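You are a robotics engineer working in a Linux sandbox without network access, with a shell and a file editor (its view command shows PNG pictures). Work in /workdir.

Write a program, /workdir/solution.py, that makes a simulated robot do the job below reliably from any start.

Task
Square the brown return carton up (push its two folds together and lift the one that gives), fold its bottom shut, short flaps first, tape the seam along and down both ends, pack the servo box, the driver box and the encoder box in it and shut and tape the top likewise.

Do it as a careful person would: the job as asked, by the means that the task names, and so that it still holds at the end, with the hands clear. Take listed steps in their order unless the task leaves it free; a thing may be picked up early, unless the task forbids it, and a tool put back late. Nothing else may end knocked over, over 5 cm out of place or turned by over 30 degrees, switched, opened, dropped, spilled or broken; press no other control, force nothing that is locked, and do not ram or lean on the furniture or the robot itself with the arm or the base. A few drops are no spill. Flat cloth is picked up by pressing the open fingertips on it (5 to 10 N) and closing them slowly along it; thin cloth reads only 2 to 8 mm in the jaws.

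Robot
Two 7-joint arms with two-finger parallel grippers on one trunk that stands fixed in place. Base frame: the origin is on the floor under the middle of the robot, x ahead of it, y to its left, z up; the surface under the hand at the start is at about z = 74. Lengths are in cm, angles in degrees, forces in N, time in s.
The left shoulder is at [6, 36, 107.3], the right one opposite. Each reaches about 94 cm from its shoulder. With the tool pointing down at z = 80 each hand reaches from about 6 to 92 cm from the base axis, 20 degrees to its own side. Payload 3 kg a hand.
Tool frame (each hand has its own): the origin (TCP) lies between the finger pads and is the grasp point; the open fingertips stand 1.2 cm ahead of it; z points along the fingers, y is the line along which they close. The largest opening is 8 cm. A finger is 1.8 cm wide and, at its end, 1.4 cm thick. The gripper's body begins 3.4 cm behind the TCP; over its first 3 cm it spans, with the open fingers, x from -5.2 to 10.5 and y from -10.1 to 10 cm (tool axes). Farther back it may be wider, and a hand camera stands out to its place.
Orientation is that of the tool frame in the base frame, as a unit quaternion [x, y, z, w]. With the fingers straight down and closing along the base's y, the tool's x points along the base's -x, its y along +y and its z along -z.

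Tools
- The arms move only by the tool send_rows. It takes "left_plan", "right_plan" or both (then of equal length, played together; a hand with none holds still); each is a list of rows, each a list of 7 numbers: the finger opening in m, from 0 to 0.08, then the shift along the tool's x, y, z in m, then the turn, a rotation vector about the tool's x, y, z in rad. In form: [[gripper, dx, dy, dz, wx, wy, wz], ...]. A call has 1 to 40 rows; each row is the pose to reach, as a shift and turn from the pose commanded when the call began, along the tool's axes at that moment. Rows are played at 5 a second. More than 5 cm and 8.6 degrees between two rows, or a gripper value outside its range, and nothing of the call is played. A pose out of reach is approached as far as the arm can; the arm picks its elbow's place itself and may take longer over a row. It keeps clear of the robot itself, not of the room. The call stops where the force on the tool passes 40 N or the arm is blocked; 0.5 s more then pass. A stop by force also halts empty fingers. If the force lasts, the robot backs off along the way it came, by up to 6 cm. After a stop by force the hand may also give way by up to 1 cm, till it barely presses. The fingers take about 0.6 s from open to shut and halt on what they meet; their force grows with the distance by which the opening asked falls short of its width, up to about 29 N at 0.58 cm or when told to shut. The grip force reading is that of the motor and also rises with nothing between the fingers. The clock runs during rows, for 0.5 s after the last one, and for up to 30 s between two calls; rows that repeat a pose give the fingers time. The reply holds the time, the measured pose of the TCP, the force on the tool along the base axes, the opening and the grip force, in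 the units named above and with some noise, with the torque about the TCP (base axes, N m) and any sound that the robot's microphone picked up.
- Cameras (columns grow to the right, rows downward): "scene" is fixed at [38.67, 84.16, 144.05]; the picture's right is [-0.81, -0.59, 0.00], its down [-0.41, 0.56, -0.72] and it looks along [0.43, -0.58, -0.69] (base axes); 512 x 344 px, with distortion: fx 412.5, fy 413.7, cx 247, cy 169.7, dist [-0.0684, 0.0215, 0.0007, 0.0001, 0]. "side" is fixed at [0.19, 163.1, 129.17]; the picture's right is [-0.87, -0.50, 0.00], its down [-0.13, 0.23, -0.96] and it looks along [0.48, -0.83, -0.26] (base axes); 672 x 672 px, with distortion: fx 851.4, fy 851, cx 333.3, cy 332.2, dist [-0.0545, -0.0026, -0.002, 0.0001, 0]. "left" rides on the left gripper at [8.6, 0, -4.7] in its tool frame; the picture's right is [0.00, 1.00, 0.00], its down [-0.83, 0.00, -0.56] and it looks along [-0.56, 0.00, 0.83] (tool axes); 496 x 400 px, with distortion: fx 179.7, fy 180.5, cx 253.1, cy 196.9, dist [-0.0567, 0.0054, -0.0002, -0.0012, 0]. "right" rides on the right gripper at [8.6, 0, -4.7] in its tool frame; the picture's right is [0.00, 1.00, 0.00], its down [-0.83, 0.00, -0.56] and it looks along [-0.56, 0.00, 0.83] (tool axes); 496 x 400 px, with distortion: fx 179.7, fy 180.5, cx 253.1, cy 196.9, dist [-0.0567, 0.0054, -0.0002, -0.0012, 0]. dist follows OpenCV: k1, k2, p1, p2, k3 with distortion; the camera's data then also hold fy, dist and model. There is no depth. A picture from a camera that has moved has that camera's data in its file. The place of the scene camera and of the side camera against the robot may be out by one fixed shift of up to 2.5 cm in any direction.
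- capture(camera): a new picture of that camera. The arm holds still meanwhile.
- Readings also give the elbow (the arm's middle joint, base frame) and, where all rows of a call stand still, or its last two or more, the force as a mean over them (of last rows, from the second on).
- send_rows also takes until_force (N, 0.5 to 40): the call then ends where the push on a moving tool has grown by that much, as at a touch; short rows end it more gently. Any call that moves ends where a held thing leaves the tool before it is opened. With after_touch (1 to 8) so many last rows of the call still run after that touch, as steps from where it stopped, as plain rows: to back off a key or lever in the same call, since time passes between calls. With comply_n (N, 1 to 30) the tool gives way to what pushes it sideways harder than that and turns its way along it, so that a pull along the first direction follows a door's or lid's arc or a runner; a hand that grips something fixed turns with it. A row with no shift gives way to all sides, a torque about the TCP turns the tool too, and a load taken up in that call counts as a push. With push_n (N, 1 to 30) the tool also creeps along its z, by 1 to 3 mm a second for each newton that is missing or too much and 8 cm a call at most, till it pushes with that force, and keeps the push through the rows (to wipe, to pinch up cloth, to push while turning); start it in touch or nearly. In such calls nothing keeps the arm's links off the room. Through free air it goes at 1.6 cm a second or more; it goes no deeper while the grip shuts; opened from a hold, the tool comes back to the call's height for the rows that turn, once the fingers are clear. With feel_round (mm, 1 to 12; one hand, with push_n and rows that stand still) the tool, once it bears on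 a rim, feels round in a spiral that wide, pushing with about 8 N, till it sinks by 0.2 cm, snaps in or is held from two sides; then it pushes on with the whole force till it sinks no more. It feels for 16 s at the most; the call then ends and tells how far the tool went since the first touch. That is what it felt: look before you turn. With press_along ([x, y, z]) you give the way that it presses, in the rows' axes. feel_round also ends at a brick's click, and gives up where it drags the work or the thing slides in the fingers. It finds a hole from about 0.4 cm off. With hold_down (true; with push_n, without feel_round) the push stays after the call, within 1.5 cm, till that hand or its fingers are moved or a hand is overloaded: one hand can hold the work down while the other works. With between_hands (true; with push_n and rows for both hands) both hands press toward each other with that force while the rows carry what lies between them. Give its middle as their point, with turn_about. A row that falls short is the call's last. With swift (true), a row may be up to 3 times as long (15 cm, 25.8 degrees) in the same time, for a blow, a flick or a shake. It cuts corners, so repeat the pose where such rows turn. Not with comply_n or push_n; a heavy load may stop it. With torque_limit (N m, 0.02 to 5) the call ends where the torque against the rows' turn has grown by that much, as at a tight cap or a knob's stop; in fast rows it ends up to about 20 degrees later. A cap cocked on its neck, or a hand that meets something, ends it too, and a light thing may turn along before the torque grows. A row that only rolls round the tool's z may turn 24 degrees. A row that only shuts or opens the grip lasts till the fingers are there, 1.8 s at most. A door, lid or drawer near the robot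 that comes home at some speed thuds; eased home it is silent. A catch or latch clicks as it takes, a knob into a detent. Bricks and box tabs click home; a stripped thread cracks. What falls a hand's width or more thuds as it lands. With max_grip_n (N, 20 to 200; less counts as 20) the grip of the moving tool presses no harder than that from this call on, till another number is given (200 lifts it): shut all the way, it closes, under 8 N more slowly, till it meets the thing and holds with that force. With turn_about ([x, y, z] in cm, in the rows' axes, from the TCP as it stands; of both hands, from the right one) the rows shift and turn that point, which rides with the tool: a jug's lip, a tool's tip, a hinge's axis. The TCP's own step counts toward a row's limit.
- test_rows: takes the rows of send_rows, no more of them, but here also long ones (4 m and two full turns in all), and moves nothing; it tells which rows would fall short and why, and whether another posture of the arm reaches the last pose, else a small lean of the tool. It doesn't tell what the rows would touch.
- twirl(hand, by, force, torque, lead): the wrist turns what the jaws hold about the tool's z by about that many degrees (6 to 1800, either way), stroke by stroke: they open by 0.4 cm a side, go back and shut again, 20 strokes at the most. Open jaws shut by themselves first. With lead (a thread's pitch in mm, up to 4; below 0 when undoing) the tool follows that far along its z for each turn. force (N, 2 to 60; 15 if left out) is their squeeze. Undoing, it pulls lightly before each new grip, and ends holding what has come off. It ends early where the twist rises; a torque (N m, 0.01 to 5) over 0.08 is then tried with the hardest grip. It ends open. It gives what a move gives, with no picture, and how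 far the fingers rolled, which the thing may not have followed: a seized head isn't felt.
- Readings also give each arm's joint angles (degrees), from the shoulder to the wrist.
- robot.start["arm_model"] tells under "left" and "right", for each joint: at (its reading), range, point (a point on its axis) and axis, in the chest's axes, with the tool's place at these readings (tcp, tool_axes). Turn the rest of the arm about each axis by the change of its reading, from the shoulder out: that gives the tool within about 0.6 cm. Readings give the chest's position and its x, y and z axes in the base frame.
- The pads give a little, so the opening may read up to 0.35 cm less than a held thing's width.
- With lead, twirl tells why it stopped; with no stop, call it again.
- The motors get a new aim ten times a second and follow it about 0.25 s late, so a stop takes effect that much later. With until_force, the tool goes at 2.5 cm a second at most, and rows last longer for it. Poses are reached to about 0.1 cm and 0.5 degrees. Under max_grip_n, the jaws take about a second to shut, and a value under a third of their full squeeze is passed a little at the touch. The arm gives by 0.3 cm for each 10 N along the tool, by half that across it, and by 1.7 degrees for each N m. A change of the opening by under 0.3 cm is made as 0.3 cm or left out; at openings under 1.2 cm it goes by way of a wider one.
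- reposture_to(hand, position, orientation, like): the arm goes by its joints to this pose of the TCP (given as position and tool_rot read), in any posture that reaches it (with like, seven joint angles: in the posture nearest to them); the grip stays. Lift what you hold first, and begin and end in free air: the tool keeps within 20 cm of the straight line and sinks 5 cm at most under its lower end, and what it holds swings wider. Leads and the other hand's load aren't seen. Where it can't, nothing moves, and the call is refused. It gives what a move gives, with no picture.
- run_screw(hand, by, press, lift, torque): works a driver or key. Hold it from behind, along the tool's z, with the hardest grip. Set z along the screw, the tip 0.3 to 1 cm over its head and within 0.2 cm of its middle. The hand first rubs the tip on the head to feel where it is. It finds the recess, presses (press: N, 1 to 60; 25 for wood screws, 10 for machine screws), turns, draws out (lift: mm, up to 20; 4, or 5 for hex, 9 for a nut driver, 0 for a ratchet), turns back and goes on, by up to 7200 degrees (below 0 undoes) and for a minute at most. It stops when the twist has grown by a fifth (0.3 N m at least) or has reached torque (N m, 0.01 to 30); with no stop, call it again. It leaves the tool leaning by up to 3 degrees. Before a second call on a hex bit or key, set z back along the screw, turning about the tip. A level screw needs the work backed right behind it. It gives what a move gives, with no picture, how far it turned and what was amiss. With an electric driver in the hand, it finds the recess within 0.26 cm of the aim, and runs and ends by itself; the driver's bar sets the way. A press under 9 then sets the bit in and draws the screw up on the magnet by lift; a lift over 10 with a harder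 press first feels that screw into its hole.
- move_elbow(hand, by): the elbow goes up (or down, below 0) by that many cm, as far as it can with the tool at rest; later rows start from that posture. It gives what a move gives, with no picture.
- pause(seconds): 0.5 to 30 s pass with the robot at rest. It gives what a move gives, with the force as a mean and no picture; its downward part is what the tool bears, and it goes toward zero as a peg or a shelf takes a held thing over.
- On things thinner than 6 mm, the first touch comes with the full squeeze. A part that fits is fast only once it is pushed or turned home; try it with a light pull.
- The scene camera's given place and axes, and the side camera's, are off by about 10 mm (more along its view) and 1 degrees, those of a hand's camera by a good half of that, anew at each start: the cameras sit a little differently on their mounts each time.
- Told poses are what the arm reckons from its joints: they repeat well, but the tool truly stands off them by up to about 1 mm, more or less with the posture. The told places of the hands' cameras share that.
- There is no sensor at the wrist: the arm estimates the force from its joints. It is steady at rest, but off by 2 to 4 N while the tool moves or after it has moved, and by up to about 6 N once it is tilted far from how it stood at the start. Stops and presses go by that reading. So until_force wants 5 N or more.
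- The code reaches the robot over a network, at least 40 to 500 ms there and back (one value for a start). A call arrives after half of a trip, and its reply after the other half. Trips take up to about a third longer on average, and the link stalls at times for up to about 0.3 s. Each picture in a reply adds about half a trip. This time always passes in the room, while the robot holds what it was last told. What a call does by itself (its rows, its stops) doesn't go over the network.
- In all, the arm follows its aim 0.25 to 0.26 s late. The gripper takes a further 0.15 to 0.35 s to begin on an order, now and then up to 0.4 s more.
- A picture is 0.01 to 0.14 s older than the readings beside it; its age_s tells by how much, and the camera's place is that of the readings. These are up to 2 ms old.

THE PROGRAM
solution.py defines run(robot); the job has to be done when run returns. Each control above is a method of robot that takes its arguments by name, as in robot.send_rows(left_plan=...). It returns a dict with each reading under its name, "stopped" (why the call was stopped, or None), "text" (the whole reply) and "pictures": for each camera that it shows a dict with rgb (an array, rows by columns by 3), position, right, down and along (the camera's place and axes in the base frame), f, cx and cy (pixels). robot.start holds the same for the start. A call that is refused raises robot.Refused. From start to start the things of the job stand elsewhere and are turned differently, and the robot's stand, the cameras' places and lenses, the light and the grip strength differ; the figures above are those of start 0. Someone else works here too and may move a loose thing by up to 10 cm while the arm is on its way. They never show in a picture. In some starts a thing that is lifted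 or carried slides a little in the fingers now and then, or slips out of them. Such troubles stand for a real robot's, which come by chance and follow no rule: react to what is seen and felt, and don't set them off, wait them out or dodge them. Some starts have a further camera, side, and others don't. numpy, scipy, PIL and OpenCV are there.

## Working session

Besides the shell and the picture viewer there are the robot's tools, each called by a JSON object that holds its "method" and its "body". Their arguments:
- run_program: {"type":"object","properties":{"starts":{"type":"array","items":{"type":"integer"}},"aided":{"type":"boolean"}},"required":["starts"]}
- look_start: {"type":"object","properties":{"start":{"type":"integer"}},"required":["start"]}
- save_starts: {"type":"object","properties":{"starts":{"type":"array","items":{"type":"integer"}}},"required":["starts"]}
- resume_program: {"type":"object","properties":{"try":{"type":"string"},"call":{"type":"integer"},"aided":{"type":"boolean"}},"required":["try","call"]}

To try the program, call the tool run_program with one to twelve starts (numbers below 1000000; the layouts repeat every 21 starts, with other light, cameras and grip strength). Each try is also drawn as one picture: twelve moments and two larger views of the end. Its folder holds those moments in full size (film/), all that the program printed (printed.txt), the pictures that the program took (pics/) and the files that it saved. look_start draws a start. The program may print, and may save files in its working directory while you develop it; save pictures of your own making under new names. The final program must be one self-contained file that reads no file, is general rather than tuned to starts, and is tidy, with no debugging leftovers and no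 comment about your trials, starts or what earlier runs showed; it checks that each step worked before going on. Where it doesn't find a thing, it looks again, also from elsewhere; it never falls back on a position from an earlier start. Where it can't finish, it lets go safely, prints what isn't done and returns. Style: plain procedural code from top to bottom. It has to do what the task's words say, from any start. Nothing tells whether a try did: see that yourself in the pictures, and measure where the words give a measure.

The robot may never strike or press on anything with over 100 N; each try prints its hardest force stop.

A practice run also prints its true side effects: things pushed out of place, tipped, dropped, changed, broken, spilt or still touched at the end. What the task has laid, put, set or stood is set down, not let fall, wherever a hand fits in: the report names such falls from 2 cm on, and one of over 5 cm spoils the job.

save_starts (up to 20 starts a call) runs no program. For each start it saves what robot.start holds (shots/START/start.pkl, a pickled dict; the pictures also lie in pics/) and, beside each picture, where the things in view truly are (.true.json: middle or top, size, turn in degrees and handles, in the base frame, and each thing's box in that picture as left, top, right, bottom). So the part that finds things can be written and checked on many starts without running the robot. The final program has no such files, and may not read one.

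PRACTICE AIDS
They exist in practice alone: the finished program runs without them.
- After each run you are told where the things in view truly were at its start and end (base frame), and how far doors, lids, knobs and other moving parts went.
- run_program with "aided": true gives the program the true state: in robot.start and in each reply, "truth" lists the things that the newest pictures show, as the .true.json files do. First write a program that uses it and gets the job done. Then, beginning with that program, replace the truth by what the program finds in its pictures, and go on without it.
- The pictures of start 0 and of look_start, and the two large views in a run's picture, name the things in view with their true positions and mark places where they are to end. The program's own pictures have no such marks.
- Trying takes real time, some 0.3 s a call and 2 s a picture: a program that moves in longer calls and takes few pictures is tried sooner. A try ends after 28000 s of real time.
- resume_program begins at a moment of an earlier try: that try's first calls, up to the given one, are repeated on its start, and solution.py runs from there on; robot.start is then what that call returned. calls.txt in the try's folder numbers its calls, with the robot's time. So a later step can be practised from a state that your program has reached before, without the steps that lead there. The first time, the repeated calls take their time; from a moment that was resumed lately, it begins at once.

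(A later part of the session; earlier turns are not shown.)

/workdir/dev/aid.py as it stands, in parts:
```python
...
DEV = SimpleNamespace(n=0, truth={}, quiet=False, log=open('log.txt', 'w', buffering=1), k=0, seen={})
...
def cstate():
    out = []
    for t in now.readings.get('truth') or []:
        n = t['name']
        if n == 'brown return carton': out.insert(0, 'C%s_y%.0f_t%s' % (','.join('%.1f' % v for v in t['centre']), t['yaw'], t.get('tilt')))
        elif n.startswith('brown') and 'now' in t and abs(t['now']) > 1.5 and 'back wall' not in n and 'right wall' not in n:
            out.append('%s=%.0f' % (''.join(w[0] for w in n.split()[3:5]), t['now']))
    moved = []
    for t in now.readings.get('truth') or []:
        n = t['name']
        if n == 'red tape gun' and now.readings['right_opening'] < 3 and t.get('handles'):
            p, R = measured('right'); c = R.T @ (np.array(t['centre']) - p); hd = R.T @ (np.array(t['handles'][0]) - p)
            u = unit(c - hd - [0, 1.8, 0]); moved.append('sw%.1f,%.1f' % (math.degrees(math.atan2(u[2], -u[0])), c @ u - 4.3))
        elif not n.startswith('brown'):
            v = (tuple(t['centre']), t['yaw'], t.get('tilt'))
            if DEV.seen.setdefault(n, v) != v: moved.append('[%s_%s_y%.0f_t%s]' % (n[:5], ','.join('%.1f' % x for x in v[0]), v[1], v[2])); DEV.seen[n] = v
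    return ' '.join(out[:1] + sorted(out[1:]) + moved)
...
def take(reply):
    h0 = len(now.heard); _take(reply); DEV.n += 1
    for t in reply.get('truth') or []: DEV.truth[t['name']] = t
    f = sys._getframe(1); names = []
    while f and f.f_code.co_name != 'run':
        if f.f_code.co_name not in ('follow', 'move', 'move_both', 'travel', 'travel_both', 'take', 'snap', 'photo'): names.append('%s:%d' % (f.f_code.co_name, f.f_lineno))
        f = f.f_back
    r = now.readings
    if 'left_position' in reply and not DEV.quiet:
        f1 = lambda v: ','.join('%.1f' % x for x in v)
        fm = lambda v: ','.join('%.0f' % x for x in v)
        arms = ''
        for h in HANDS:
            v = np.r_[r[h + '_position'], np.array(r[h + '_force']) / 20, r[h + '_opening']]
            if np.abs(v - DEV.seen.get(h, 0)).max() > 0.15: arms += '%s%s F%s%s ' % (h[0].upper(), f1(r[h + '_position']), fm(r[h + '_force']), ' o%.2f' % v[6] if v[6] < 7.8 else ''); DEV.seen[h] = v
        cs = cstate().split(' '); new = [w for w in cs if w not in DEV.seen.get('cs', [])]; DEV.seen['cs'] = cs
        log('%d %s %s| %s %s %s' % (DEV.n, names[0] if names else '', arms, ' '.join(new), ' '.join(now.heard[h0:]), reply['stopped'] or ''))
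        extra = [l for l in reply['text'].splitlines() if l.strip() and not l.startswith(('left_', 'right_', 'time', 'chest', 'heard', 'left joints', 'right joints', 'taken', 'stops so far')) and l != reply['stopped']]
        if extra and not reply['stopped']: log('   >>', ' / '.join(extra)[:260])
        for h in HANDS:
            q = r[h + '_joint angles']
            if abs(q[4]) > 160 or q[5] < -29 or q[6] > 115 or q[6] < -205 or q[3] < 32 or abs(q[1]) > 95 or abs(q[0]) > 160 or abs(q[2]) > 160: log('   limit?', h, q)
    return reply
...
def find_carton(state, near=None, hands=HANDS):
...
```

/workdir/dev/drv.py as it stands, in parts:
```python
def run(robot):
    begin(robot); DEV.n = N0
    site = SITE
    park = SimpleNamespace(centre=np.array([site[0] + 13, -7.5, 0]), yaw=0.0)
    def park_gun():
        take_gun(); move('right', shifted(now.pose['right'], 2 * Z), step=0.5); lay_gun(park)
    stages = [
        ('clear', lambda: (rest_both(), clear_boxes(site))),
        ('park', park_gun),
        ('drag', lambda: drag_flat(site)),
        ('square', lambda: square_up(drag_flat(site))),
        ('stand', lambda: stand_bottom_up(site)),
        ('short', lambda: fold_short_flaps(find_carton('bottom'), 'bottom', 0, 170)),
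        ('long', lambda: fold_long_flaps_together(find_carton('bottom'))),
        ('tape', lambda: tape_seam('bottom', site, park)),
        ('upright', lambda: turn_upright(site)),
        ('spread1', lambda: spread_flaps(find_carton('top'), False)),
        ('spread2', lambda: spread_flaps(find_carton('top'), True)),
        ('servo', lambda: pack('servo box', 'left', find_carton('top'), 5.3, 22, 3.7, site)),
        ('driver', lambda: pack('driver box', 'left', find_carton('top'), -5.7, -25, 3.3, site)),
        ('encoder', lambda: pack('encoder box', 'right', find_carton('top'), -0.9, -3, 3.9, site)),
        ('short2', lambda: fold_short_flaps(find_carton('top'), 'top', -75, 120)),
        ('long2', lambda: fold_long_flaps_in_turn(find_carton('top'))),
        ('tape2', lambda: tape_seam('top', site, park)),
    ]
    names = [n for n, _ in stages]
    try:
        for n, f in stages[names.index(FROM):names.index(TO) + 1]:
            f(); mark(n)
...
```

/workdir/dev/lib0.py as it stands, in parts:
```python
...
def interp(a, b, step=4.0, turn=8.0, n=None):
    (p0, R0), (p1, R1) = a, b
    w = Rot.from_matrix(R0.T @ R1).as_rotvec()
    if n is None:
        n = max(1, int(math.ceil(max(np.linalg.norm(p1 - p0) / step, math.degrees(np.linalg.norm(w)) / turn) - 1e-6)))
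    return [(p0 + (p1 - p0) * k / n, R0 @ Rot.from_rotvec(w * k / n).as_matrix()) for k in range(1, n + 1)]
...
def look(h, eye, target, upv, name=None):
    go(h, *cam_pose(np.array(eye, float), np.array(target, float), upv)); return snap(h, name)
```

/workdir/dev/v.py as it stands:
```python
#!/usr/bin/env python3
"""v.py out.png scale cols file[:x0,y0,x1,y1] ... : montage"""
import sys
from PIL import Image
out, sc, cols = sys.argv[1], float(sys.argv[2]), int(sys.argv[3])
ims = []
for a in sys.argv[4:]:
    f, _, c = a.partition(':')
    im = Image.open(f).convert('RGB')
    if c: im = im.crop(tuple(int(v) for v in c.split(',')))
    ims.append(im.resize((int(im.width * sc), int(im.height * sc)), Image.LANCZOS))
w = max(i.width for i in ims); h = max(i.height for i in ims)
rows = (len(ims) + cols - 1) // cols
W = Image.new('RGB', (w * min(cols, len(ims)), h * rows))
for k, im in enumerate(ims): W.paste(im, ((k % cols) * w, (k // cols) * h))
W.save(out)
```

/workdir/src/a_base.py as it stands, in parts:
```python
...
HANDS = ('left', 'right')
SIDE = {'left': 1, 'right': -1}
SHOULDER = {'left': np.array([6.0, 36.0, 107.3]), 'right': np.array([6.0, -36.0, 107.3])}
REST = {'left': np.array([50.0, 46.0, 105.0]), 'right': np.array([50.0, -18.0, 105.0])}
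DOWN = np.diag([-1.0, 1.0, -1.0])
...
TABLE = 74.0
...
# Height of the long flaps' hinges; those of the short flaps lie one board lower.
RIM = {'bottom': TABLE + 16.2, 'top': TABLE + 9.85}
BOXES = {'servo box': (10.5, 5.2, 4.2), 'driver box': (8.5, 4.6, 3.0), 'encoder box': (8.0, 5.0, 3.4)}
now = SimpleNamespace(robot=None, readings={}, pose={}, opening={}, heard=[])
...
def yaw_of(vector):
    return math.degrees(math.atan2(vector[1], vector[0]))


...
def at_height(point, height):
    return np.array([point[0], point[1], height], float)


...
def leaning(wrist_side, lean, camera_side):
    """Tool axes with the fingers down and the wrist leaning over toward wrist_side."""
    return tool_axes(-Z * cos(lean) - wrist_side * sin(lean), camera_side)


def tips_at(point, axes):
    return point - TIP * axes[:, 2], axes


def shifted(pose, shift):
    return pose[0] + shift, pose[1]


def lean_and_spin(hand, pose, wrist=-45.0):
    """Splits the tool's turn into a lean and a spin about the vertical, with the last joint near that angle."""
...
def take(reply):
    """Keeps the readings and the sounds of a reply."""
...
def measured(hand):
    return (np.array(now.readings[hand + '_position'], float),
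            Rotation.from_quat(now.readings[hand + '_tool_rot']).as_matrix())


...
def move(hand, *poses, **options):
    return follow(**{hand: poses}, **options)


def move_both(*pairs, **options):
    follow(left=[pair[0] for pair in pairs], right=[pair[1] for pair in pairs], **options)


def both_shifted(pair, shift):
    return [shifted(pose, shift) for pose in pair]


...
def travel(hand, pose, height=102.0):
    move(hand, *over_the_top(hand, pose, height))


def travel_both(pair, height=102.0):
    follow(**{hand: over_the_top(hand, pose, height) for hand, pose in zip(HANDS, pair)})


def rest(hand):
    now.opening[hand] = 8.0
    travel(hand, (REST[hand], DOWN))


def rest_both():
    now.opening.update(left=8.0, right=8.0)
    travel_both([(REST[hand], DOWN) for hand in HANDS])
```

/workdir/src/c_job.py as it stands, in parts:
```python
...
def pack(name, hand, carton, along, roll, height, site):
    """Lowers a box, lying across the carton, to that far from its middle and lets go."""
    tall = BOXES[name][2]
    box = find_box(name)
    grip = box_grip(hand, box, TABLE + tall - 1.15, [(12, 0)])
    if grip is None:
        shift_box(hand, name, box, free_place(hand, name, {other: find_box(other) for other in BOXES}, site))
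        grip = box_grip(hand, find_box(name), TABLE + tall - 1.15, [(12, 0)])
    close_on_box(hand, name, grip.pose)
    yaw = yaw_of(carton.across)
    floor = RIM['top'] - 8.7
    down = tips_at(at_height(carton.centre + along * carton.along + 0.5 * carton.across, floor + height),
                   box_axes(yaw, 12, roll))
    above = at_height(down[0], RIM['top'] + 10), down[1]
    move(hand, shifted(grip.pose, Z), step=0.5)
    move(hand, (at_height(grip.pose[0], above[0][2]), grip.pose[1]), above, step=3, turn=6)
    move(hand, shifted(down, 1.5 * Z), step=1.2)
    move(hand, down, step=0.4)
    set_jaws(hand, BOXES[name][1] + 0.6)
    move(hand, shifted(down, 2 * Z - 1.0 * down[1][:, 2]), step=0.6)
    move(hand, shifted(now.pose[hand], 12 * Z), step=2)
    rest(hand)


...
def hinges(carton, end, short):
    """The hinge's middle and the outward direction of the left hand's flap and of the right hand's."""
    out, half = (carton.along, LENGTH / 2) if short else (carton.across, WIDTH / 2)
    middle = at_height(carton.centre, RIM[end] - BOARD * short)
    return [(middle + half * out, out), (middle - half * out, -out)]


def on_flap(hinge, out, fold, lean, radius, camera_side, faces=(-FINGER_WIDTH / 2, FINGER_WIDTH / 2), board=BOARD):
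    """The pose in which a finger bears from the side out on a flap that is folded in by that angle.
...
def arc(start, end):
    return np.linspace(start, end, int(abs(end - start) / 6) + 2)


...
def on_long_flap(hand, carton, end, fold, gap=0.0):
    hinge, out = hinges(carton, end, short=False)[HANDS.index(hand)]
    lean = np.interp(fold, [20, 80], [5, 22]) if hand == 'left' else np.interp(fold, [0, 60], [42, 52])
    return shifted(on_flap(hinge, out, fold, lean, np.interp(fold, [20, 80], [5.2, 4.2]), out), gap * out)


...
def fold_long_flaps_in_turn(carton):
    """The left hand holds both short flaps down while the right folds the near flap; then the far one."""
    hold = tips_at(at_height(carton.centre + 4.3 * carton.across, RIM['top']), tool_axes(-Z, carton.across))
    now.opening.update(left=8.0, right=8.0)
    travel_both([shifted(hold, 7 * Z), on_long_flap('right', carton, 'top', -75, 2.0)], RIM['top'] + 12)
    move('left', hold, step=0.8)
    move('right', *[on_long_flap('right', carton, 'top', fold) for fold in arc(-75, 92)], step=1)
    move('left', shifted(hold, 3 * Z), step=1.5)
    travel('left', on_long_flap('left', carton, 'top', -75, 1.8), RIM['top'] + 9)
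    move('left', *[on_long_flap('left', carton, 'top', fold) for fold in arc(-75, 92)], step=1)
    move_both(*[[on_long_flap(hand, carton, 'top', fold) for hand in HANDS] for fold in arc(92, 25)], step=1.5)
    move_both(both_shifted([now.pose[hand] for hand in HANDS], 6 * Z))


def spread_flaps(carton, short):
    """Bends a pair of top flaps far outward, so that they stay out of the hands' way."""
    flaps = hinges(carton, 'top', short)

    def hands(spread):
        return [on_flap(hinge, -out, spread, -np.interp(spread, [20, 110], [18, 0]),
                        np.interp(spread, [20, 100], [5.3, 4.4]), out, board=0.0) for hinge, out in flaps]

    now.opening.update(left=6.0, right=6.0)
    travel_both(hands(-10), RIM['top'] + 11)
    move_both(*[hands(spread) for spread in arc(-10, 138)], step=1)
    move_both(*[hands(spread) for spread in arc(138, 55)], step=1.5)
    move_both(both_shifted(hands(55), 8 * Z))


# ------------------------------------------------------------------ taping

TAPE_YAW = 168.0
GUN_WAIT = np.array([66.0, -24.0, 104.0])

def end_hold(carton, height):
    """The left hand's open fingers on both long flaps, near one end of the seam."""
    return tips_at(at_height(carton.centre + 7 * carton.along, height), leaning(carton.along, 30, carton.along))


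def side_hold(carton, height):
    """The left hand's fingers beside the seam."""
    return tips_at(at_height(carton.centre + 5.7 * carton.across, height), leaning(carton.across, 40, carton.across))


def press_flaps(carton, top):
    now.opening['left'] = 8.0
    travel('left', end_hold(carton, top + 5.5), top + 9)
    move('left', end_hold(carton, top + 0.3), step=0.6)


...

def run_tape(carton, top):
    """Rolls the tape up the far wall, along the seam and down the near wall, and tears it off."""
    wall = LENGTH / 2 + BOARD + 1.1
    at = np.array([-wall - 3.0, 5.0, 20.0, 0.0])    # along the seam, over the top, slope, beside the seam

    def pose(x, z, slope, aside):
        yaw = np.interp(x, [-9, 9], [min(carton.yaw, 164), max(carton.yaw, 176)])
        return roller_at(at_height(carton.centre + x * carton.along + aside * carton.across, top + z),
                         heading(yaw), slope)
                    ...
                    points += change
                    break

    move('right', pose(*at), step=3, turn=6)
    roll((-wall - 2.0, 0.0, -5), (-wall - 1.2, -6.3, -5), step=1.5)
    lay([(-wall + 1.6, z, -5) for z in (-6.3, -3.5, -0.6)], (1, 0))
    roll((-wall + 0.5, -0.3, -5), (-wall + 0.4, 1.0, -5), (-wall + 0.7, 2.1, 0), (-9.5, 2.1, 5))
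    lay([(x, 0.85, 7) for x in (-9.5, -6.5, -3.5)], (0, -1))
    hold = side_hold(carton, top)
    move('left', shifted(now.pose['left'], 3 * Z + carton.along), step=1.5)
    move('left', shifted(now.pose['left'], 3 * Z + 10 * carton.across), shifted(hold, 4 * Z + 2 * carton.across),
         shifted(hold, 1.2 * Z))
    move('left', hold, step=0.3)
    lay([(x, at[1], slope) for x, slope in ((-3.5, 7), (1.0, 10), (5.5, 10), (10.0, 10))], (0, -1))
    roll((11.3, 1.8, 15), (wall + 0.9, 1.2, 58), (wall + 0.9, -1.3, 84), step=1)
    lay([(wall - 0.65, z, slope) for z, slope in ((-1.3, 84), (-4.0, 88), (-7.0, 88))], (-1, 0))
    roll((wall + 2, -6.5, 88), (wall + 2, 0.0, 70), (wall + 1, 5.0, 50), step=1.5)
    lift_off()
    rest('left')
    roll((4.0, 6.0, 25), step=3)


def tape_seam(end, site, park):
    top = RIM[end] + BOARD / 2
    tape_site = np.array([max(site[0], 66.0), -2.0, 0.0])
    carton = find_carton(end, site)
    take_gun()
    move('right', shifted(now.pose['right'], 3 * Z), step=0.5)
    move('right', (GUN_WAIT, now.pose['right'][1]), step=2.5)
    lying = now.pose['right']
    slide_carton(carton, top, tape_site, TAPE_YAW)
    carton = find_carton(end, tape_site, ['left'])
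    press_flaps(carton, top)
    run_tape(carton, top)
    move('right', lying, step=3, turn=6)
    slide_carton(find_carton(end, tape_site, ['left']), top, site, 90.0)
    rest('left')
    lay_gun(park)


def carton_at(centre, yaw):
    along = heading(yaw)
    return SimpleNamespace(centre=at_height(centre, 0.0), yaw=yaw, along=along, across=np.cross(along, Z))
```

```bash
cd /workdir; cat > dev/lk.py <<'E'
#!/usr/bin/env python3
"""lk.py out.png scale cols look.pkl... : montage of saved looks"""
import sys, pickle, numpy as np, cv2
out, sc, cols = sys.argv[1], float(sys.argv[2]), int(sys.argv[3]); ims=[]
for f in sys.argv[4:]:
    im=pickle.load(open(f,'rb'))['pic']['rgb']; im=cv2.resize(im,None,fx=sc,fy=sc,interpolation=cv2.INTER_AREA if sc<1 else cv2.INTER_CUBIC).copy()
    cv2.putText(im,f.split('/')[-2][:3]+f.split('look')[-1][:-4],(2,12),0,.45,(255,255,0)); ims.append(im)
while len(ims)%cols: ims.append(ims[0]*0)
cv2.imwrite(out,np.vstack([np.hstack(ims[i:i+cols]) for i in range(0,len(ims),cols)])[...,::-1])
E
ls runs/048_start6/*.pkl | xargs -n1 basename | tr '\n' ' '; python3 dev/lk.py view/a.png 0.9 3 runs/048_start6/look_00[4-9]* runs/048_start6/look_01[0-2]*
```

```text
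look_001_bottom_left.pkl look_002_bottom_right.pkl look_003_gun_right.pkl look_004_bottom_left.pkl look_005_bottom_left.pkl look_006_bottom_left.pkl look_007_bottom_left.pkl look_008_bottom_left.pkl look_009_bottom_right.pkl look_010_lying_left.pkl look_011_lying_right.pkl look_012_top_left.pkl look_013_top_right.pkl 
```

View /workdir/view/a.png

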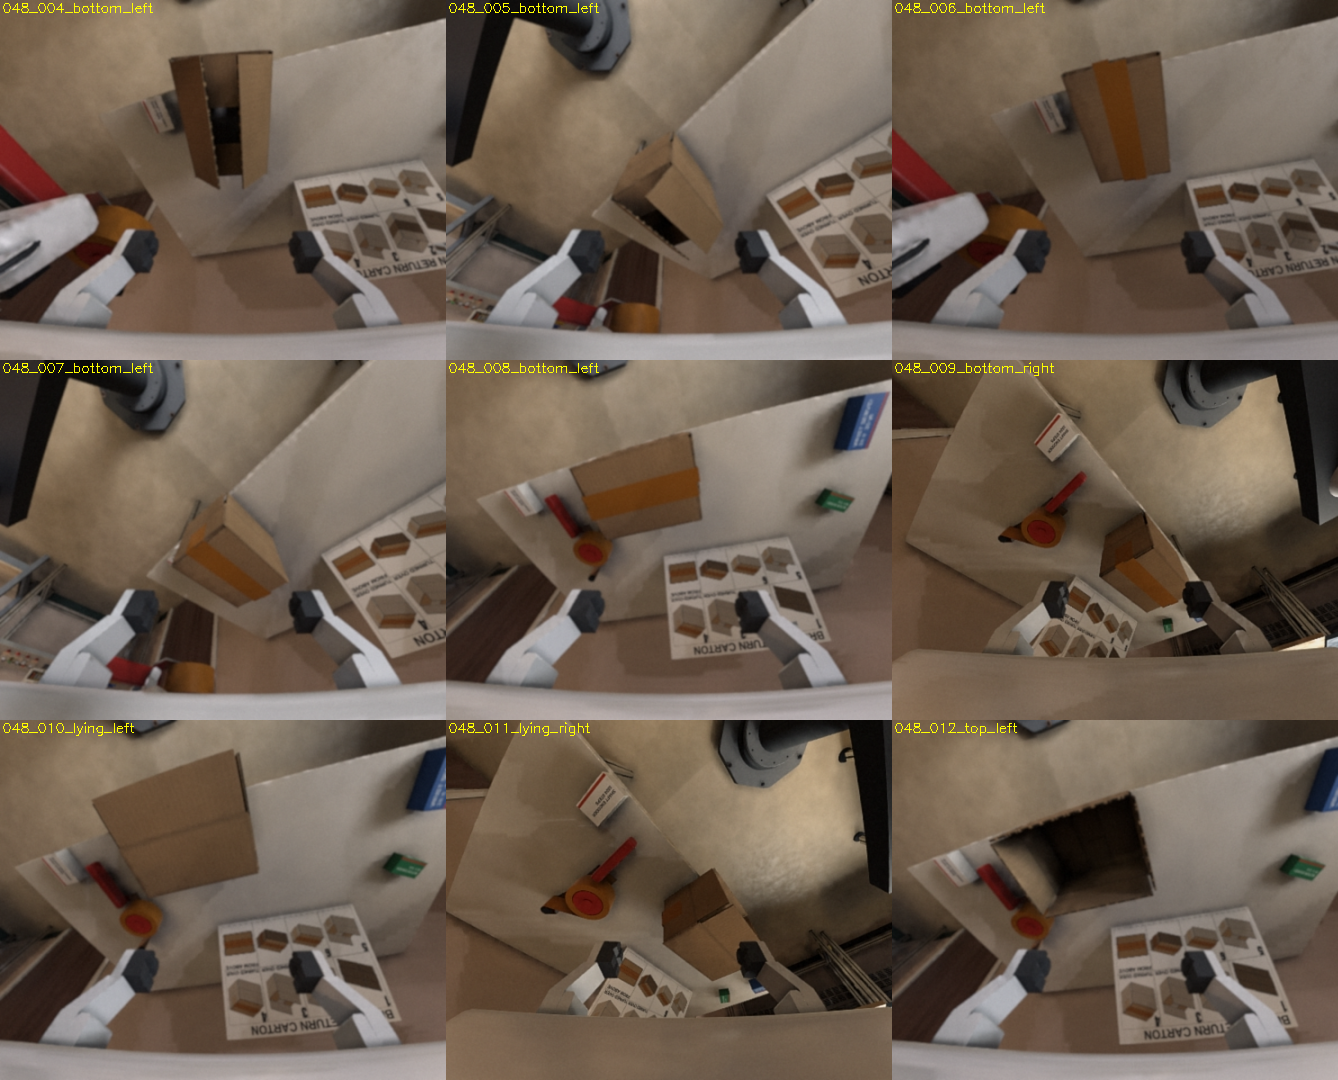

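```bash
cd /workdir; python3 - <<'E'
s=open('/workdir/src/c_job.py').read()
i=s.index('def press_flaps'); j=s.index('def run_tape')
s=s[:i]+'''def press_flaps(carton, height):
    now.opening['left'] = 8.0
    travel('left', end_hold(carton, height + 5.5), height + 9)
    move('left', end_hold(carton, height), step=0.6)


def lift_off():
    move('left', shifted(now.pose['left'], 6 * Z), step=1.2)


def slide_carton(carton, height, *places):
    """Presses on the long flaps and slides the carton through those places, each a centre and a yaw."""
    press_flaps(carton, height)
    poses = []
    for centre, yaw in places:
        count = int(max(math.dist(centre, carton.centre), abs(yaw - carton.yaw) / 4)) + 1
        steps = np.linspace([*carton.centre, carton.yaw], [*centre, yaw], count + 1)[1:]
        poses += [end_hold(carton_at(step[:3], step[3]), height) for step in steps]
        carton = carton_at(centre, yaw)
    move('left', *poses)
    lift_off()


'''+s[j:]
s=s.replace("slide_carton(carton, top, tape_site, TAPE_YAW)","slide_carton(carton, top + 0.3, (tape_site, TAPE_YAW))")
s=s.replace("press_flaps(carton, top)\n","press_flaps(carton, top + 0.2)\n")
s=s.replace("slide_carton(find_carton(end, tape_site, ['left']), top, site, 90.0)","carton = find_carton(end, tape_site, ['left'])\n    slide_carton(carton, top + 0.05, (site, carton.yaw), (site, 88.0))")
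s=s.replace("TAPE_YAW = 168.0","TAPE_YAW = 170.0")
s=s.replace('''def side_hold(carton, height):
    """The left hand's fingers beside the seam."""
    return tips_at(at_height(carton.centre + 5.7 * carton.across, height), leaning(carton.across, 40, carton.across))
''','''def side_hold(carton, height, aside):
    """The left hand's fingers that far beside the seam."""
    return tips_at(at_height(carton.centre + aside * carton.across - 1.5 * carton.along, height),
                   leaning(carton.across, 40, carton.across))
''').replace("hold = side_hold(carton, top)","hold = side_hold(carton, top, 5.7)")
s=s.replace("""(wall + 0.9, -1.3, 84), step=1)
""","""(wall + 0.9, -1.3, 84), step=1)
    move('left', side_hold(carton, top + 1.2, 5.7), side_hold(carton, top + 1.2, 0.5), step=1.2)
    move('left', side_hold(carton, top - 0.1, 0.5), step=0.3)
""")
i=s.index('def spread_flaps'); j=s.index('# ------------------------------------------------------------------ taping')
s=s[:i]+'''def spread_flaps(carton, short):
    """Bends a pair of top flaps outward, so that they stay out of the hands' way."""
    flaps = hinges(carton, 'top', short)
    most, stagger = (138, 0.0) if short else (108, 4.5)

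    def hands(spread):
        return [shifted(on_flap(hinge, -out, spread, -np.interp(spread, [20, 110], [18, 0 if short else 10]),
                                np.interp(spread, [20, 100], [5.3, 4.4]), out, board=0.0),
                        stagger * SIDE[hand] * carton.along) for hand, (hinge, out) in zip(HANDS, flaps)]

    now.opening.update(left=8.0, right=8.0)
    for hand, pose in zip(HANDS, hands(-10)):
        travel(hand, pose, RIM['top'] + 11)
    move_both(*[hands(spread) for spread in arc(-10, most)], step=1)
    move_both(*[hands(spread) for spread in arc(most, 35)], step=1.5)
    move_both(both_shifted(hands(35), 8 * Z))


'''+s[j:]
open('/workdir/src/c_job.py','w').write(s)
s=open('/workdir/dev/drv.py').read()
s=s.replace("spread_flaps(find_carton('top'), False)","spread_flaps(find_carton('top'), XX)").replace("spread_flaps(find_carton('top'), True)","spread_flaps(find_carton('top'), False)").replace("XX","True")
open('/workdir/dev/drv.py','w').write(s)
s=open('/workdir/dev/aid.py').read()
s=s.replace("now.readings['right_opening'] < 3 and","now.readings['right_opening'] < 2.4 and")
open('/workdir/dev/aid.py','w').write(s)
E
dev/go spread1 servo 165
```

```text
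(no output)
```

{"method": "resume_program", "body": {"try": "048_start6", "call": 165, "aided": true}}

```text
start 6: the program ran to its end; ended at 466 s after 15 calls; force stops 0; side effects: none; picture: runs/049_start6/film.png
truly, at the start (base frame, cm): brown return carton middle [73.8, 34.0, 74.2], turned -99.0 degrees; servo box middle [65.6, 67.5, 76.1], turned 174.0 degrees; brown return carton inside top [69.9, 34.6, 81.3], turned -99.0 degrees; driver box middle [84.7, 67.3, 75.5], turned -116.0 degrees; encoder box middle [74.3, -18.6, 75.7], turned 60.0 degrees; brown return carton right bottom flap middle [63.5, 18.5, 74.4], turned to -0.0 degrees (shut 90.0, open 0.0); brown return carton back bottom flap middle [63.5, 21.5, 75.1], turned to 0.0 degrees (shut 90.0, open 0.0); brown return carton back wall middle [71.6, 20.2, 75.1], turned to 178.0 degrees (shut 90.0, open 0.0); brown return carton back top flap middle [79.6, 18.9, 75.1], turned to 0.0 degrees (shut 90.0, open 0.0); brown return carton front bottom flap middle [65.8, 35.3, 74.2], turned to 0.0 degrees (shut 90.0, open 0.0); red tape gun middle [82.2, -1.8, 76.9], turned 3.0 degrees; brown return carton left bottom flap middle [66.6, 38.2, 74.8], turned to 0.0 degrees (shut 90.0, open 0.0)
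truly, at the end (base frame, cm): brown return carton middle [73.2, 17.7, 78.7], turned -92.0 degrees; servo box middle [65.6, 67.5, 76.1], turned 174.0 degrees; brown return carton inside top [66.0, 18.0, 74.8], turned -92.0 degrees; driver box middle [84.7, 67.3, 75.5], turned -116.0 degrees; encoder box middle [63.0, -18.4, 75.7], turned 0.0 degrees; brown return carton front top flap middle [73.2, 17.7, 86.9], turned to 0.1 degrees (shut 90.0, open 0.0); brown return carton left top flap middle [66.4, 31.2, 84.4], turned to -64.8 degrees (shut 90.0, open 0.0); brown return carton back top flap middle [58.9, 17.8, 86.9], turned to 0.8 degrees (shut 90.0, open 0.0); brown return carton left wall middle [66.4, 27.9, 78.7], turned to 87.6 degrees (shut 90.0, open 0.0); brown return carton left bottom flap middle [66.4, 24.4, 74.6], turned to 89.9 degrees (shut 90.0, open 0.0); brown return carton front bottom flap middle [69.7, 17.9, 74.2], turned to 90.2 degrees (shut 90.0, open 0.0); brown return carton back wall middle [58.8, 17.8, 78.7], turned to 92.4 degrees (shut 90.0, open 0.0); brown return carton right top flap middle [65.6, 4.3, 84.4], turned to -66.1 degrees (shut 90.0, open 0.0); brown return carton back bottom flap middle [62.4, 17.6, 74.2], turned to 90.2 degrees (shut 90.0, open 0.0); brown return carton right wall middle [65.6, 7.6, 78.7], turned to 87.6 degrees (shut 90.0, open 0.0); brown return carton right bottom flap middle [65.6, 11.1, 74.6], turned to 89.9 degrees (shut 90.0, open 0.0)
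truly, parts that move: brown return carton right bottom flap turns from 90 (shut) to 0 (open) degrees: -0 at the start, -0 to 90 on the way, 89.9 at the end; brown return carton back bottom flap turns from 90 (shut) to 0 (open) degrees: 0 at the start, 0 to 90.4 on the way, 90.2 at the end; brown return carton back wall turns from 90 (shut) to 0 (open) degrees: 178 at the start, 90.1 to 178 on the way, 92.4 at the end; brown return carton back top flap turns from 90 (shut) to 0 (open) degrees: 0 at the start, -2.4 to 6.7 on the way, 0.8 at the end; brown return carton front bottom flap turns from 90 (shut) to 0 (open) degrees: 0 at the start, 0 to 90.3 on the way, 90.2 at the end; brown return carton left bottom flap turns from 90 (shut) to 0 (open) degrees: 0 at the start, 0 to 90.2 on the way, 89.9 at the end; brown return carton left wall turns from 90 (shut) to 0 (open) degrees: 89.7 at the start, 87.6 to 89.9 on the way, 87.6 at the end; brown return carton right wall turns from 90 (shut) to 0 (open) degrees: 89.7 at the start, 87.6 to 89.9 on the way, 87.6 at the end
#### spread1 (call 173, t=451) C73.2,17.7,78.7_y-92_t90 bb=90 fb=90 lb=90 lt=-65 lw=88 rb=90 rt=-66
TROUBLE the right hand fell short of its place
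```

```bash
cd /workdir; dev/lg 60 | cut -c1-170
```

```text
166 find_carton:786 L66.0,24.1,107.1 F-0,-0,0 R57.0,-4.0,104.1 F-1,0,0 | C73.2,18.1,78.7_y-90_t90 bb=90 fb=90 lb=90 lw=88 rb=90  
   carton top [66.02 17.81  0.  ] 90.0
169 spread_flaps:567 L65.9,25.5,90.2 F1,-1,-1 |   
170 spread_flaps:567 R66.0,10.1,90.2 F-2,-1,1 |   
171 spread_flaps:568 L65.9,30.9,83.0 F-0,6,2 R66.2,4.6,82.8 F-0,-8,5 | C73.3,17.8,78.7_y-92_t90 lt=-123 rt=-126  
172 spread_flaps:569 L65.9,30.2,89.0 F1,-1,-1 R66.0,5.4,89.1 F-2,-1,0 | C73.2,17.7,78.7_y-92_t90 lt=-65 rt=-66  
173 spread_flaps:570 L66.0,30.2,97.1 F1,-1,-1 R66.0,5.4,97.1 F-2,-1,1 |   
#### spread1
174 find_carton:786 L66.0,24.0,107.1 F0,-0,-0 R57.0,-4.1,103.9 F-0,-1,4 |   
   carton top [66.01 17.66  0.  ] 88.0
177 spread_flaps:567 L70.7,22.1,90.5 F1,-0,-1 |   
178 spread_flaps:567 R58.6,2.3,100.6 F-1,-2,1 |   
   >> right hand out of reach, approached as far as the arm can: row 5 (row 5: the arm would meet the other arm; short by 1.5 cm and 4.0 degrees)
```

```bash
cd /workdir; ls runs/049_start6/pics | tail -3; python3 dev/v.py view/a.png 1 2 $(ls runs/049_start6/pics/*side.png | tail -1) $(ls runs/049_start6/pics/*scene.png | tail -1)
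```

```text
222_scene.png
223_side.json
223_side.png
```

View /workdir/view/a.png

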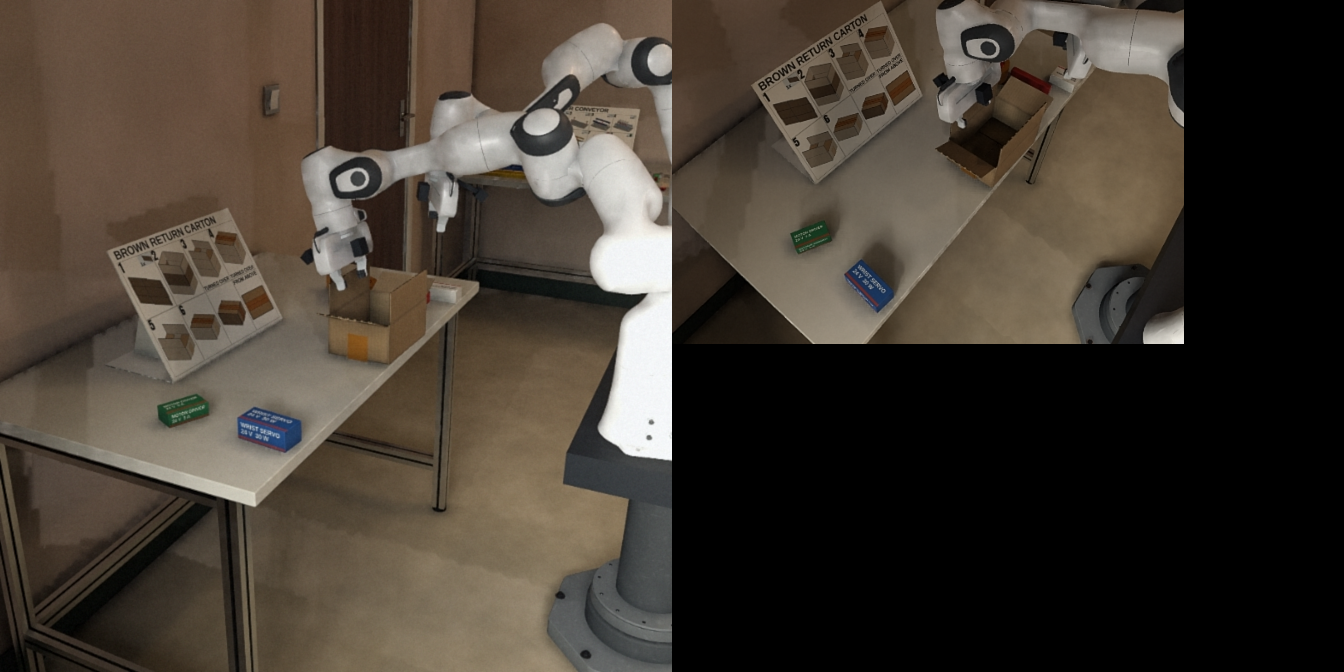

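```bash
cd /workdir; python3 - <<'E'
s=open('/workdir/src/a_base.py').read()
s=s.replace("'top': TABLE + 9.85}","'top': TABLE + 9.3}\nFLOOR = TABLE + 0.8")
open('/workdir/src/a_base.py','w').write(s)
s=open('/workdir/src/c_job.py').read()
s=s.replace("    floor = RIM['top'] - 8.7\n","").replace("floor + height","FLOOR + height")
i=s.index('def spread_flaps'); j=s.index('# ------------------------------------------------------------------ taping')
s=s[:i]+'''def inside_flap(hinge, out, spread):
    """The pose in which the fingers bear from inside on a flap that is spread by that angle."""
    return on_flap(hinge, -out, spread, -np.interp(spread, [20, 110], [18, 0]),
                   np.interp(spread, [20, 100], [5.3, 4.4]), out, board=0.0)


def spread_short_flaps(carton):
    def hands(spread):
        return [inside_flap(hinge, out, spread) for hinge, out in hinges(carton, 'top', short=True)]

    now.opening.update(left=8.0, right=8.0)
    travel_both(hands(-10), RIM['top'] + 11)
    move_both(*[hands(spread) for spread in arc(-10, 138)], step=1)
    move_both(*[hands(spread) for spread in arc(138, 55)], step=1.5)
    move_both(both_shifted(hands(55), 8 * Z))


def spread_far_flap(carton):
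    """The right hand holds the carton down by its rim while the left bends the far flap out."""
    hinge, out = hinges(carton, 'top', short=True)[1]
    hold = tips_at(hinge - 0.1 * out, leaning(out, 28, -out))
    hinge, out = hinges(carton, 'top', short=False)[0]
    hinge = hinge + 1.5 * carton.along
    now.opening.update(left=8.0, right=8.0)
    travel_both([shifted(inside_flap(hinge, out, -10), 4 * Z), shifted(hold, 2 * Z)], RIM['top'] + 12)
    move('right', hold, step=0.4)
    move('left', *[inside_flap(hinge, out, spread) for spread in arc(-10, 110)], step=1)
    move('left', *[inside_flap(hinge, out, spread) for spread in arc(110, 30)], step=1.5)
    move_both(both_shifted([now.pose[hand] for hand in HANDS], 9 * Z), step=2)


'''+s[j:]
s=s.replace("""    travel_both([shifted(hold, 7 * Z), on_long_flap('right', carton, 'top', -75, 2.0)], RIM['top'] + 12)
    move('left', hold, step=0.8)
    move('right', *[on_long_flap('right', carton, 'top', fold) for fold in arc(-75, 92)], step=1)
""","""    travel_both([shifted(hold, 7 * Z), on_long_flap('right', carton, 'top', -5, 2.0)], RIM['top'] + 12)
    move('left', hold, step=0.8)
    move('right', *[on_long_flap('right', carton, 'top', fold) for fold in arc(-5, 92)], step=1)
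""").replace("on_long_flap('left', carton, 'top', -75, 1.8)","on_long_flap('left', carton, 'top', -55, 1.8)").replace("'top', fold) for fold in arc(-75, 92)]","'top', fold) for fold in arc(-55, 92)]")
open('/workdir/src/c_job.py','w').write(s)
s=open('/workdir/dev/drv.py').read()
s=s.replace("spread_flaps(find_carton('top'), True)","spread_short_flaps(find_carton('top'))").replace("spread_flaps(find_carton('top'), False)","spread_far_flap(find_carton('top'))")
s=s.replace("pack('servo box', 'left', find_carton('top'),","pack('servo box', 'left', look_rest(),").replace("'left', find_carton('top'), -5.7","'left', look_rest(), -5.7").replace("'right', find_carton('top'), -0.9","'right', look_rest(), -0.9")
s=s.replace("    stages = [","    def look_rest():\n        c = find_carton('top'); rest_both(); return c\n    stages = [")
open('/workdir/dev/drv.py','w').write(s)
E
dev/go spread2 servo 173
```

```text
(no output)
```

{"method": "resume_program", "body": {"try": "049_start6", "call": 173, "aided": true}}

```text
start 6: the program ran to its end; ended at 514 s after 23 calls; force stops 0; side effects: pk carton front top is still touched; pk servo is still touched; picture: runs/050_start6/film.png
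truly, at the start (base frame, cm): brown return carton middle [73.8, 34.0, 74.2], turned -99.0 degrees; servo box middle [65.6, 67.5, 76.1], turned 174.0 degrees; brown return carton inside top [69.9, 34.6, 81.3], turned -99.0 degrees; driver box middle [84.7, 67.3, 75.5], turned -116.0 degrees; encoder box middle [74.3, -18.6, 75.7], turned 60.0 degrees; brown return carton right bottom flap middle [63.5, 18.5, 74.4], turned to -0.0 degrees (shut 90.0, open 0.0); brown return carton back bottom flap middle [63.5, 21.5, 75.1], turned to 0.0 degrees (shut 90.0, open 0.0); brown return carton back wall middle [71.6, 20.2, 75.1], turned to 178.0 degrees (shut 90.0, open 0.0); brown return carton back top flap middle [79.6, 18.9, 75.1], turned to 0.0 degrees (shut 90.0, open 0.0); brown return carton front bottom flap middle [65.8, 35.3, 74.2], turned to 0.0 degrees (shut 90.0, open 0.0); red tape gun middle [82.2, -1.8, 76.9], turned 3.0 degrees; brown return carton left bottom flap middle [66.6, 38.2, 74.8], turned to 0.0 degrees (shut 90.0, open 0.0)
truly, at the end (base frame, cm): brown return carton middle [75.3, 12.5, 78.7], turned -110.0 degrees; servo box middle [71.8, 19.3, 81.0], turned -20.0 degrees; brown return carton inside top [68.6, 15.0, 74.8], turned -110.0 degrees; driver box middle [84.7, 67.3, 75.5], turned -116.0 degrees; encoder box middle [63.0, -18.4, 75.7], turned 0.0 degrees; brown return carton left wall middle [72.1, 24.3, 78.7], turned to 87.6 degrees (shut 90.0, open 0.0); brown return carton front top flap middle [76.1, 12.3, 86.8], turned to -12.2 degrees (shut 90.0, open 0.0); brown return carton left bottom flap middle [71.0, 20.9, 74.6], turned to 89.9 degrees (shut 90.0, open 0.0); brown return carton left top flap middle [73.1, 27.4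, 84.5], turned to -64.1 degrees (shut 90.0, open 0.0); brown return carton front bottom flap middle [72.0, 13.8, 74.2], turned to 90.1 degrees (shut 90.0, open 0.0); brown return carton back top flap middle [61.6, 17.0, 86.9], turned to -1.3 degrees (shut 90.0, open 0.0); brown return carton back wall middle [61.7, 17.0, 78.7], turned to 92.4 degrees (shut 90.0, open 0.0); brown return carton back bottom flap middle [65.0, 15.8, 74.2], turned to 90.2 degrees (shut 90.0, open 0.0); brown return carton right wall middle [64.9, 5.2, 78.7], turned to 87.6 degrees (shut 90.0, open 0.0); brown return carton right top flap middle [64.0, 2.1, 84.4], turned to -65.5 degrees (shut 90.0, open 0.0); red tape gun middle [79.3, -7.9, 76.9], turned 1.0 degrees
truly, parts that move: brown return carton right bottom flap turns from 90 (shut) to 0 (open) degrees: -0 at the start, -0 to 89.9 on the way, 89.9 at the end; brown return carton back bottom flap turns from 90 (shut) to 0 (open) degrees: 0 at the start, 0 to 90.2 on the way, 90.2 at the end; brown return carton back wall turns from 90 (shut) to 0 (open) degrees: 178 at the start, 92.4 to 178 on the way, 92.4 at the end; brown return carton back top flap turns from 90 (shut) to 0 (open) degrees: 0 at the start, -1.3 to 0.8 on the way, -1.3 at the end; brown return carton front bottom flap turns from 90 (shut) to 0 (open) degrees: 0 at the start, 0 to 90.2 on the way, 90.1 at the end; brown return carton left bottom flap turns from 90 (shut) to 0 (open) degrees: 0 at the start, 0 to 89.9 on the way, 89.9 at the end; brown return carton right top flap turns from 90 (shut) to 0 (open) degrees: 0 at the start, -125.9 to 0 on the way, -65.5 at the end; brown return carton left top flap turns from 90 (shut) to 0 (open) degrees: -0 at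 the start, -122.9 to -0 on the way, -64.1 at the end
#### spread2 (call 181, t=477) C75.5,12.4,78.7_y-111_t90 bb=90 fb=90 ft=-10 lb=90 lt=-64 lw=88 rb=90 rt=-66
TROUBLE the left hand fell short of its place
```

```bash
cd /workdir; dev/lg 60 | cut -c1-170
```

```text
174 find_carton:799 L66.0,24.0,107.1 F0,-0,-0 R57.0,-4.1,104.0 F0,-1,4 | C73.2,17.7,78.7_y-92_t90 lt=-65 lw=88 rt=-66  
   carton top [66.01 17.66  0.  ] 88.0
177 spread_far_flap:579 L70.7,19.0,93.9 F1,-1,-2 R65.6,7.2,85.9 F-2,0,1 | bb=90 fb=90 lb=90 rb=90  
178 spread_far_flap:580 R65.6,7.3,84.3 F-1,-1,9 | C73.5,16.8,78.7_y-94_t90 lt=-64  
179 spread_far_flap:581 L76.3,18.9,84.5 F-8,4,16 R65.8,7.2,84.4 F5,-0,9 o7.79 | C76.9,13.3,78.7_y-108_t90 ft=-24 lt=-66  
180 spread_far_flap:582 L75.0,18.8,89.2 F1,-0,-0 | C76.9,12.9,78.7_y-109_t90 lt=-65  
181 spread_far_flap:583 L75.1,18.8,98.1 F0,-0,-1 R65.6,7.3,92.8 F-1,0,-0 | C75.5,12.4,78.7_y-111_t90 ft=-10 lt=-64  
#### spread2
182 find_carton:799 L66.0,24.0,107.0 F1,0,-1 R57.1,-4.0,104.0 F0,0,1 |   
   carton top [68.69 14.7   0.  ] 69.0
185 rest_both:209 L49.9,45.9,105.0 F1,-0,-2 R50.0,-18.0,105.0 F-1,-2,2 |   
186 find_box:773 L65.7,67.6,90.0 F1,-0,-1 |   
188 close_on_box:234 L65.8,67.4,83.3 F1,-0,-0 o7.01 | lw=88  
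   limit? left [-163.5, -66.8, 119.0, 83.2, 50.0, 72.7, -56.7]
189 close_on_box:235 L65.8,67.5,78.3 F0,-0,0 o7.01 |   
   limit? left [-163.7, -73.7, 118.5, 81.5, 56.4, 71.5, -57.9]
190 set_jaws:184 L65.8,67.5,78.3 F1,-0,-0 o5.14 | [servo_65.7,67.5,76.1_y174_t0]  
   limit? left [-163.6, -73.7, 118.5, 81.5, 56.4, 71.4, -57.9]
191 pack:302 L65.9,67.4,79.3 F1,-1,-3 o5.14 | [servo_65.8,67.5,77.1_y174_t0]  
   limit? left [-163.3, -72.9, 117.9, 81.7, 55.9, 72.2, -57.9]
192 pack:303 L70.1,24.0,93.2 F0,-2,-4 o5.14 R50.0,-18.0,105.0 F-4,1,0 | C75.3,12.5,78.7_y-110_t90 bb=90 fb=90 lb=90 [servo_70.5,24.5,91.1_y-2_t16]  
193 pack:303 L70.6,19.1,93.2 F-0,1,-4 o5.14 | [servo_71.2,19.8,91.2_y-20_t22]  
194 pack:304 L71.1,18.7,83.0 F3,-2,31 o5.14 | ft=-12 [servo_71.8,19.3,81.0_y-20_t21]  
```

```bash
cd /workdir; python3 - <<'E'
import pickle,glob
s=open('/workdir/dev/aid.py').read()
s=s.replace("""' o%.2f' % v[6] if v[6] < 7.8 else '')""","""(' o%.2f' % v[6] if v[6] < 7.8 else '') + (' q%s' % fm(r[h + '_joint angles'][:3]) if abs(r[h + '_joint angles'][2]) > 30 else ''))""")
open('/workdir/dev/aid.py','w').write(s)
E
head -c 600 runs/050_start6/calls.txt | tail -3; ls runs/050_start6/pics | head -4; cat runs/050_start6/pics/$(ls runs/050_start6/pics | grep json | head -1) | head -c 600
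```

```text
30 62.0 s capture
31 64.6 s send_rows
32 6220_left.json
220_left.png
221_right.json
221_right.png
{"position": [57.67, 26.29, 111.73], "right": [0.2575, 0.9663, -0.0017], "down": [0.7972, -0.2114, 0.5655], "along": [0.5461, -0.1471, -0.8248], "f": 179.7, "cx": 253.1, "cy": 196.9, "fy": 180.5, "dist": [-0.0567, 0.0054, -0.0002, -0.0012, 0], "model": "radial", "age_s": 0.037}
```

View /workdir/runs/050_start6/film.png

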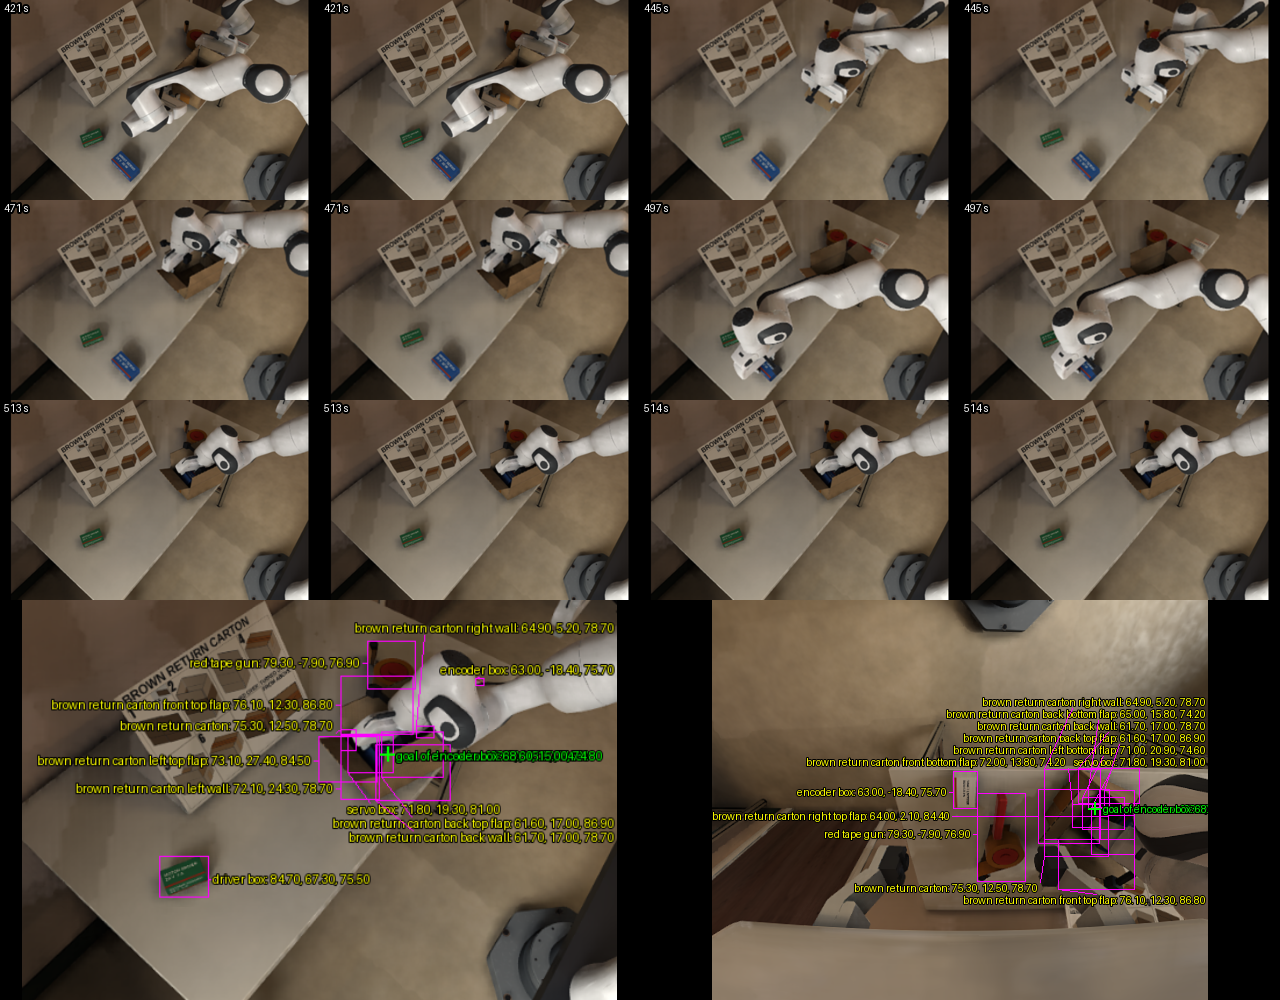

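```bash
cd /workdir; python3 - <<'E'
s=open('/workdir/src/a_base.py').read()
s=s.replace("REST = {'left': np.array([50.0, 46.0, 105.0]), 'right': np.array([50.0, -18.0, 105.0])}","REST = {'left': np.array([58.0, 46.0, 106.0]), 'right': np.array([56.0, -18.0, 106.0])}")
i=s.index('def rest(hand)')
s=s[:i]+'''def raise_elbow(hand):
    """Brings an elbow that has strayed to one side back over the arm."""
    joints = now.readings[hand + '_joint angles']
    if abs(joints[2]) < 20:
        return
    bearing = yaw_of(now.pose[hand][0] - SHOULDER[hand])
    like = [bearing, 25.0, 0.0, 95.0, 0.0, 60.0, SIDE[hand] * (lean_and_spin(hand, now.pose[hand])[1] - bearing)]
    try:
        take(now.robot.reposture_to(hand=hand, position=now.pose[hand][0].tolist(), like=like,
                                    orientation=Rotation.from_matrix(now.pose[hand][1]).as_quat().tolist()))
    except now.robot.Refused:
        return
    now.pose[hand] = measured(hand)


def rest(hand):
    now.opening[hand] = 8.0
    travel(hand, (REST[hand], DOWN))
    raise_elbow(hand)


def rest_both():
    now.opening.update(left=8.0, right=8.0)
    travel_both([(REST[hand], DOWN) for hand in HANDS])
    for hand in HANDS:
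        raise_elbow(hand)
'''
open('/workdir/src/a_base.py','w').write(s)
s=open('/workdir/src/c_job.py').read()
i=s.index('def spread_far_flap'); j=s.index('# ------------------------------------------------------------------ taping')
s=s[:i]+'''def spread_far_flap(carton):
    def hands(spread):
        return [inside_flap(hinge + 4.5 * SIDE[hand] * carton.along, out, spread)
                for hand, (hinge, out) in zip(HANDS, hinges(carton, 'top', short=False))]

    rest_both()
    for hand, pose in zip(HANDS, hands(-10)):
        travel(hand, pose, RIM['top'] + 11)
    move_both(*[hands(spread) for spread in arc(-10, 108)], step=1)
    move_both(*[hands(spread) for spread in arc(108, 30)], step=1.5)
    move_both(both_shifted(hands(30), 7 * Z))


'''+s[j:]
open('/workdir/src/c_job.py','w').write(s)
s=open('/workdir/dev/aid.py').read()
s=s.replace("abs(r[h + '_joint angles'][2]) > 30","abs(r[h + '_joint angles'][2]) > 20")
s=s.replace("if np.abs(v - DEV.seen.get(h, 0)).max() > 0.15:","if np.abs(v - DEV.seen.get(h, 0)).max() > 0.15 or names[0].startswith('raise_elbow'):")
open('/workdir/dev/aid.py','w').write(s)
E
dev/go spread2 servo 173
```

```text
(no output)
```

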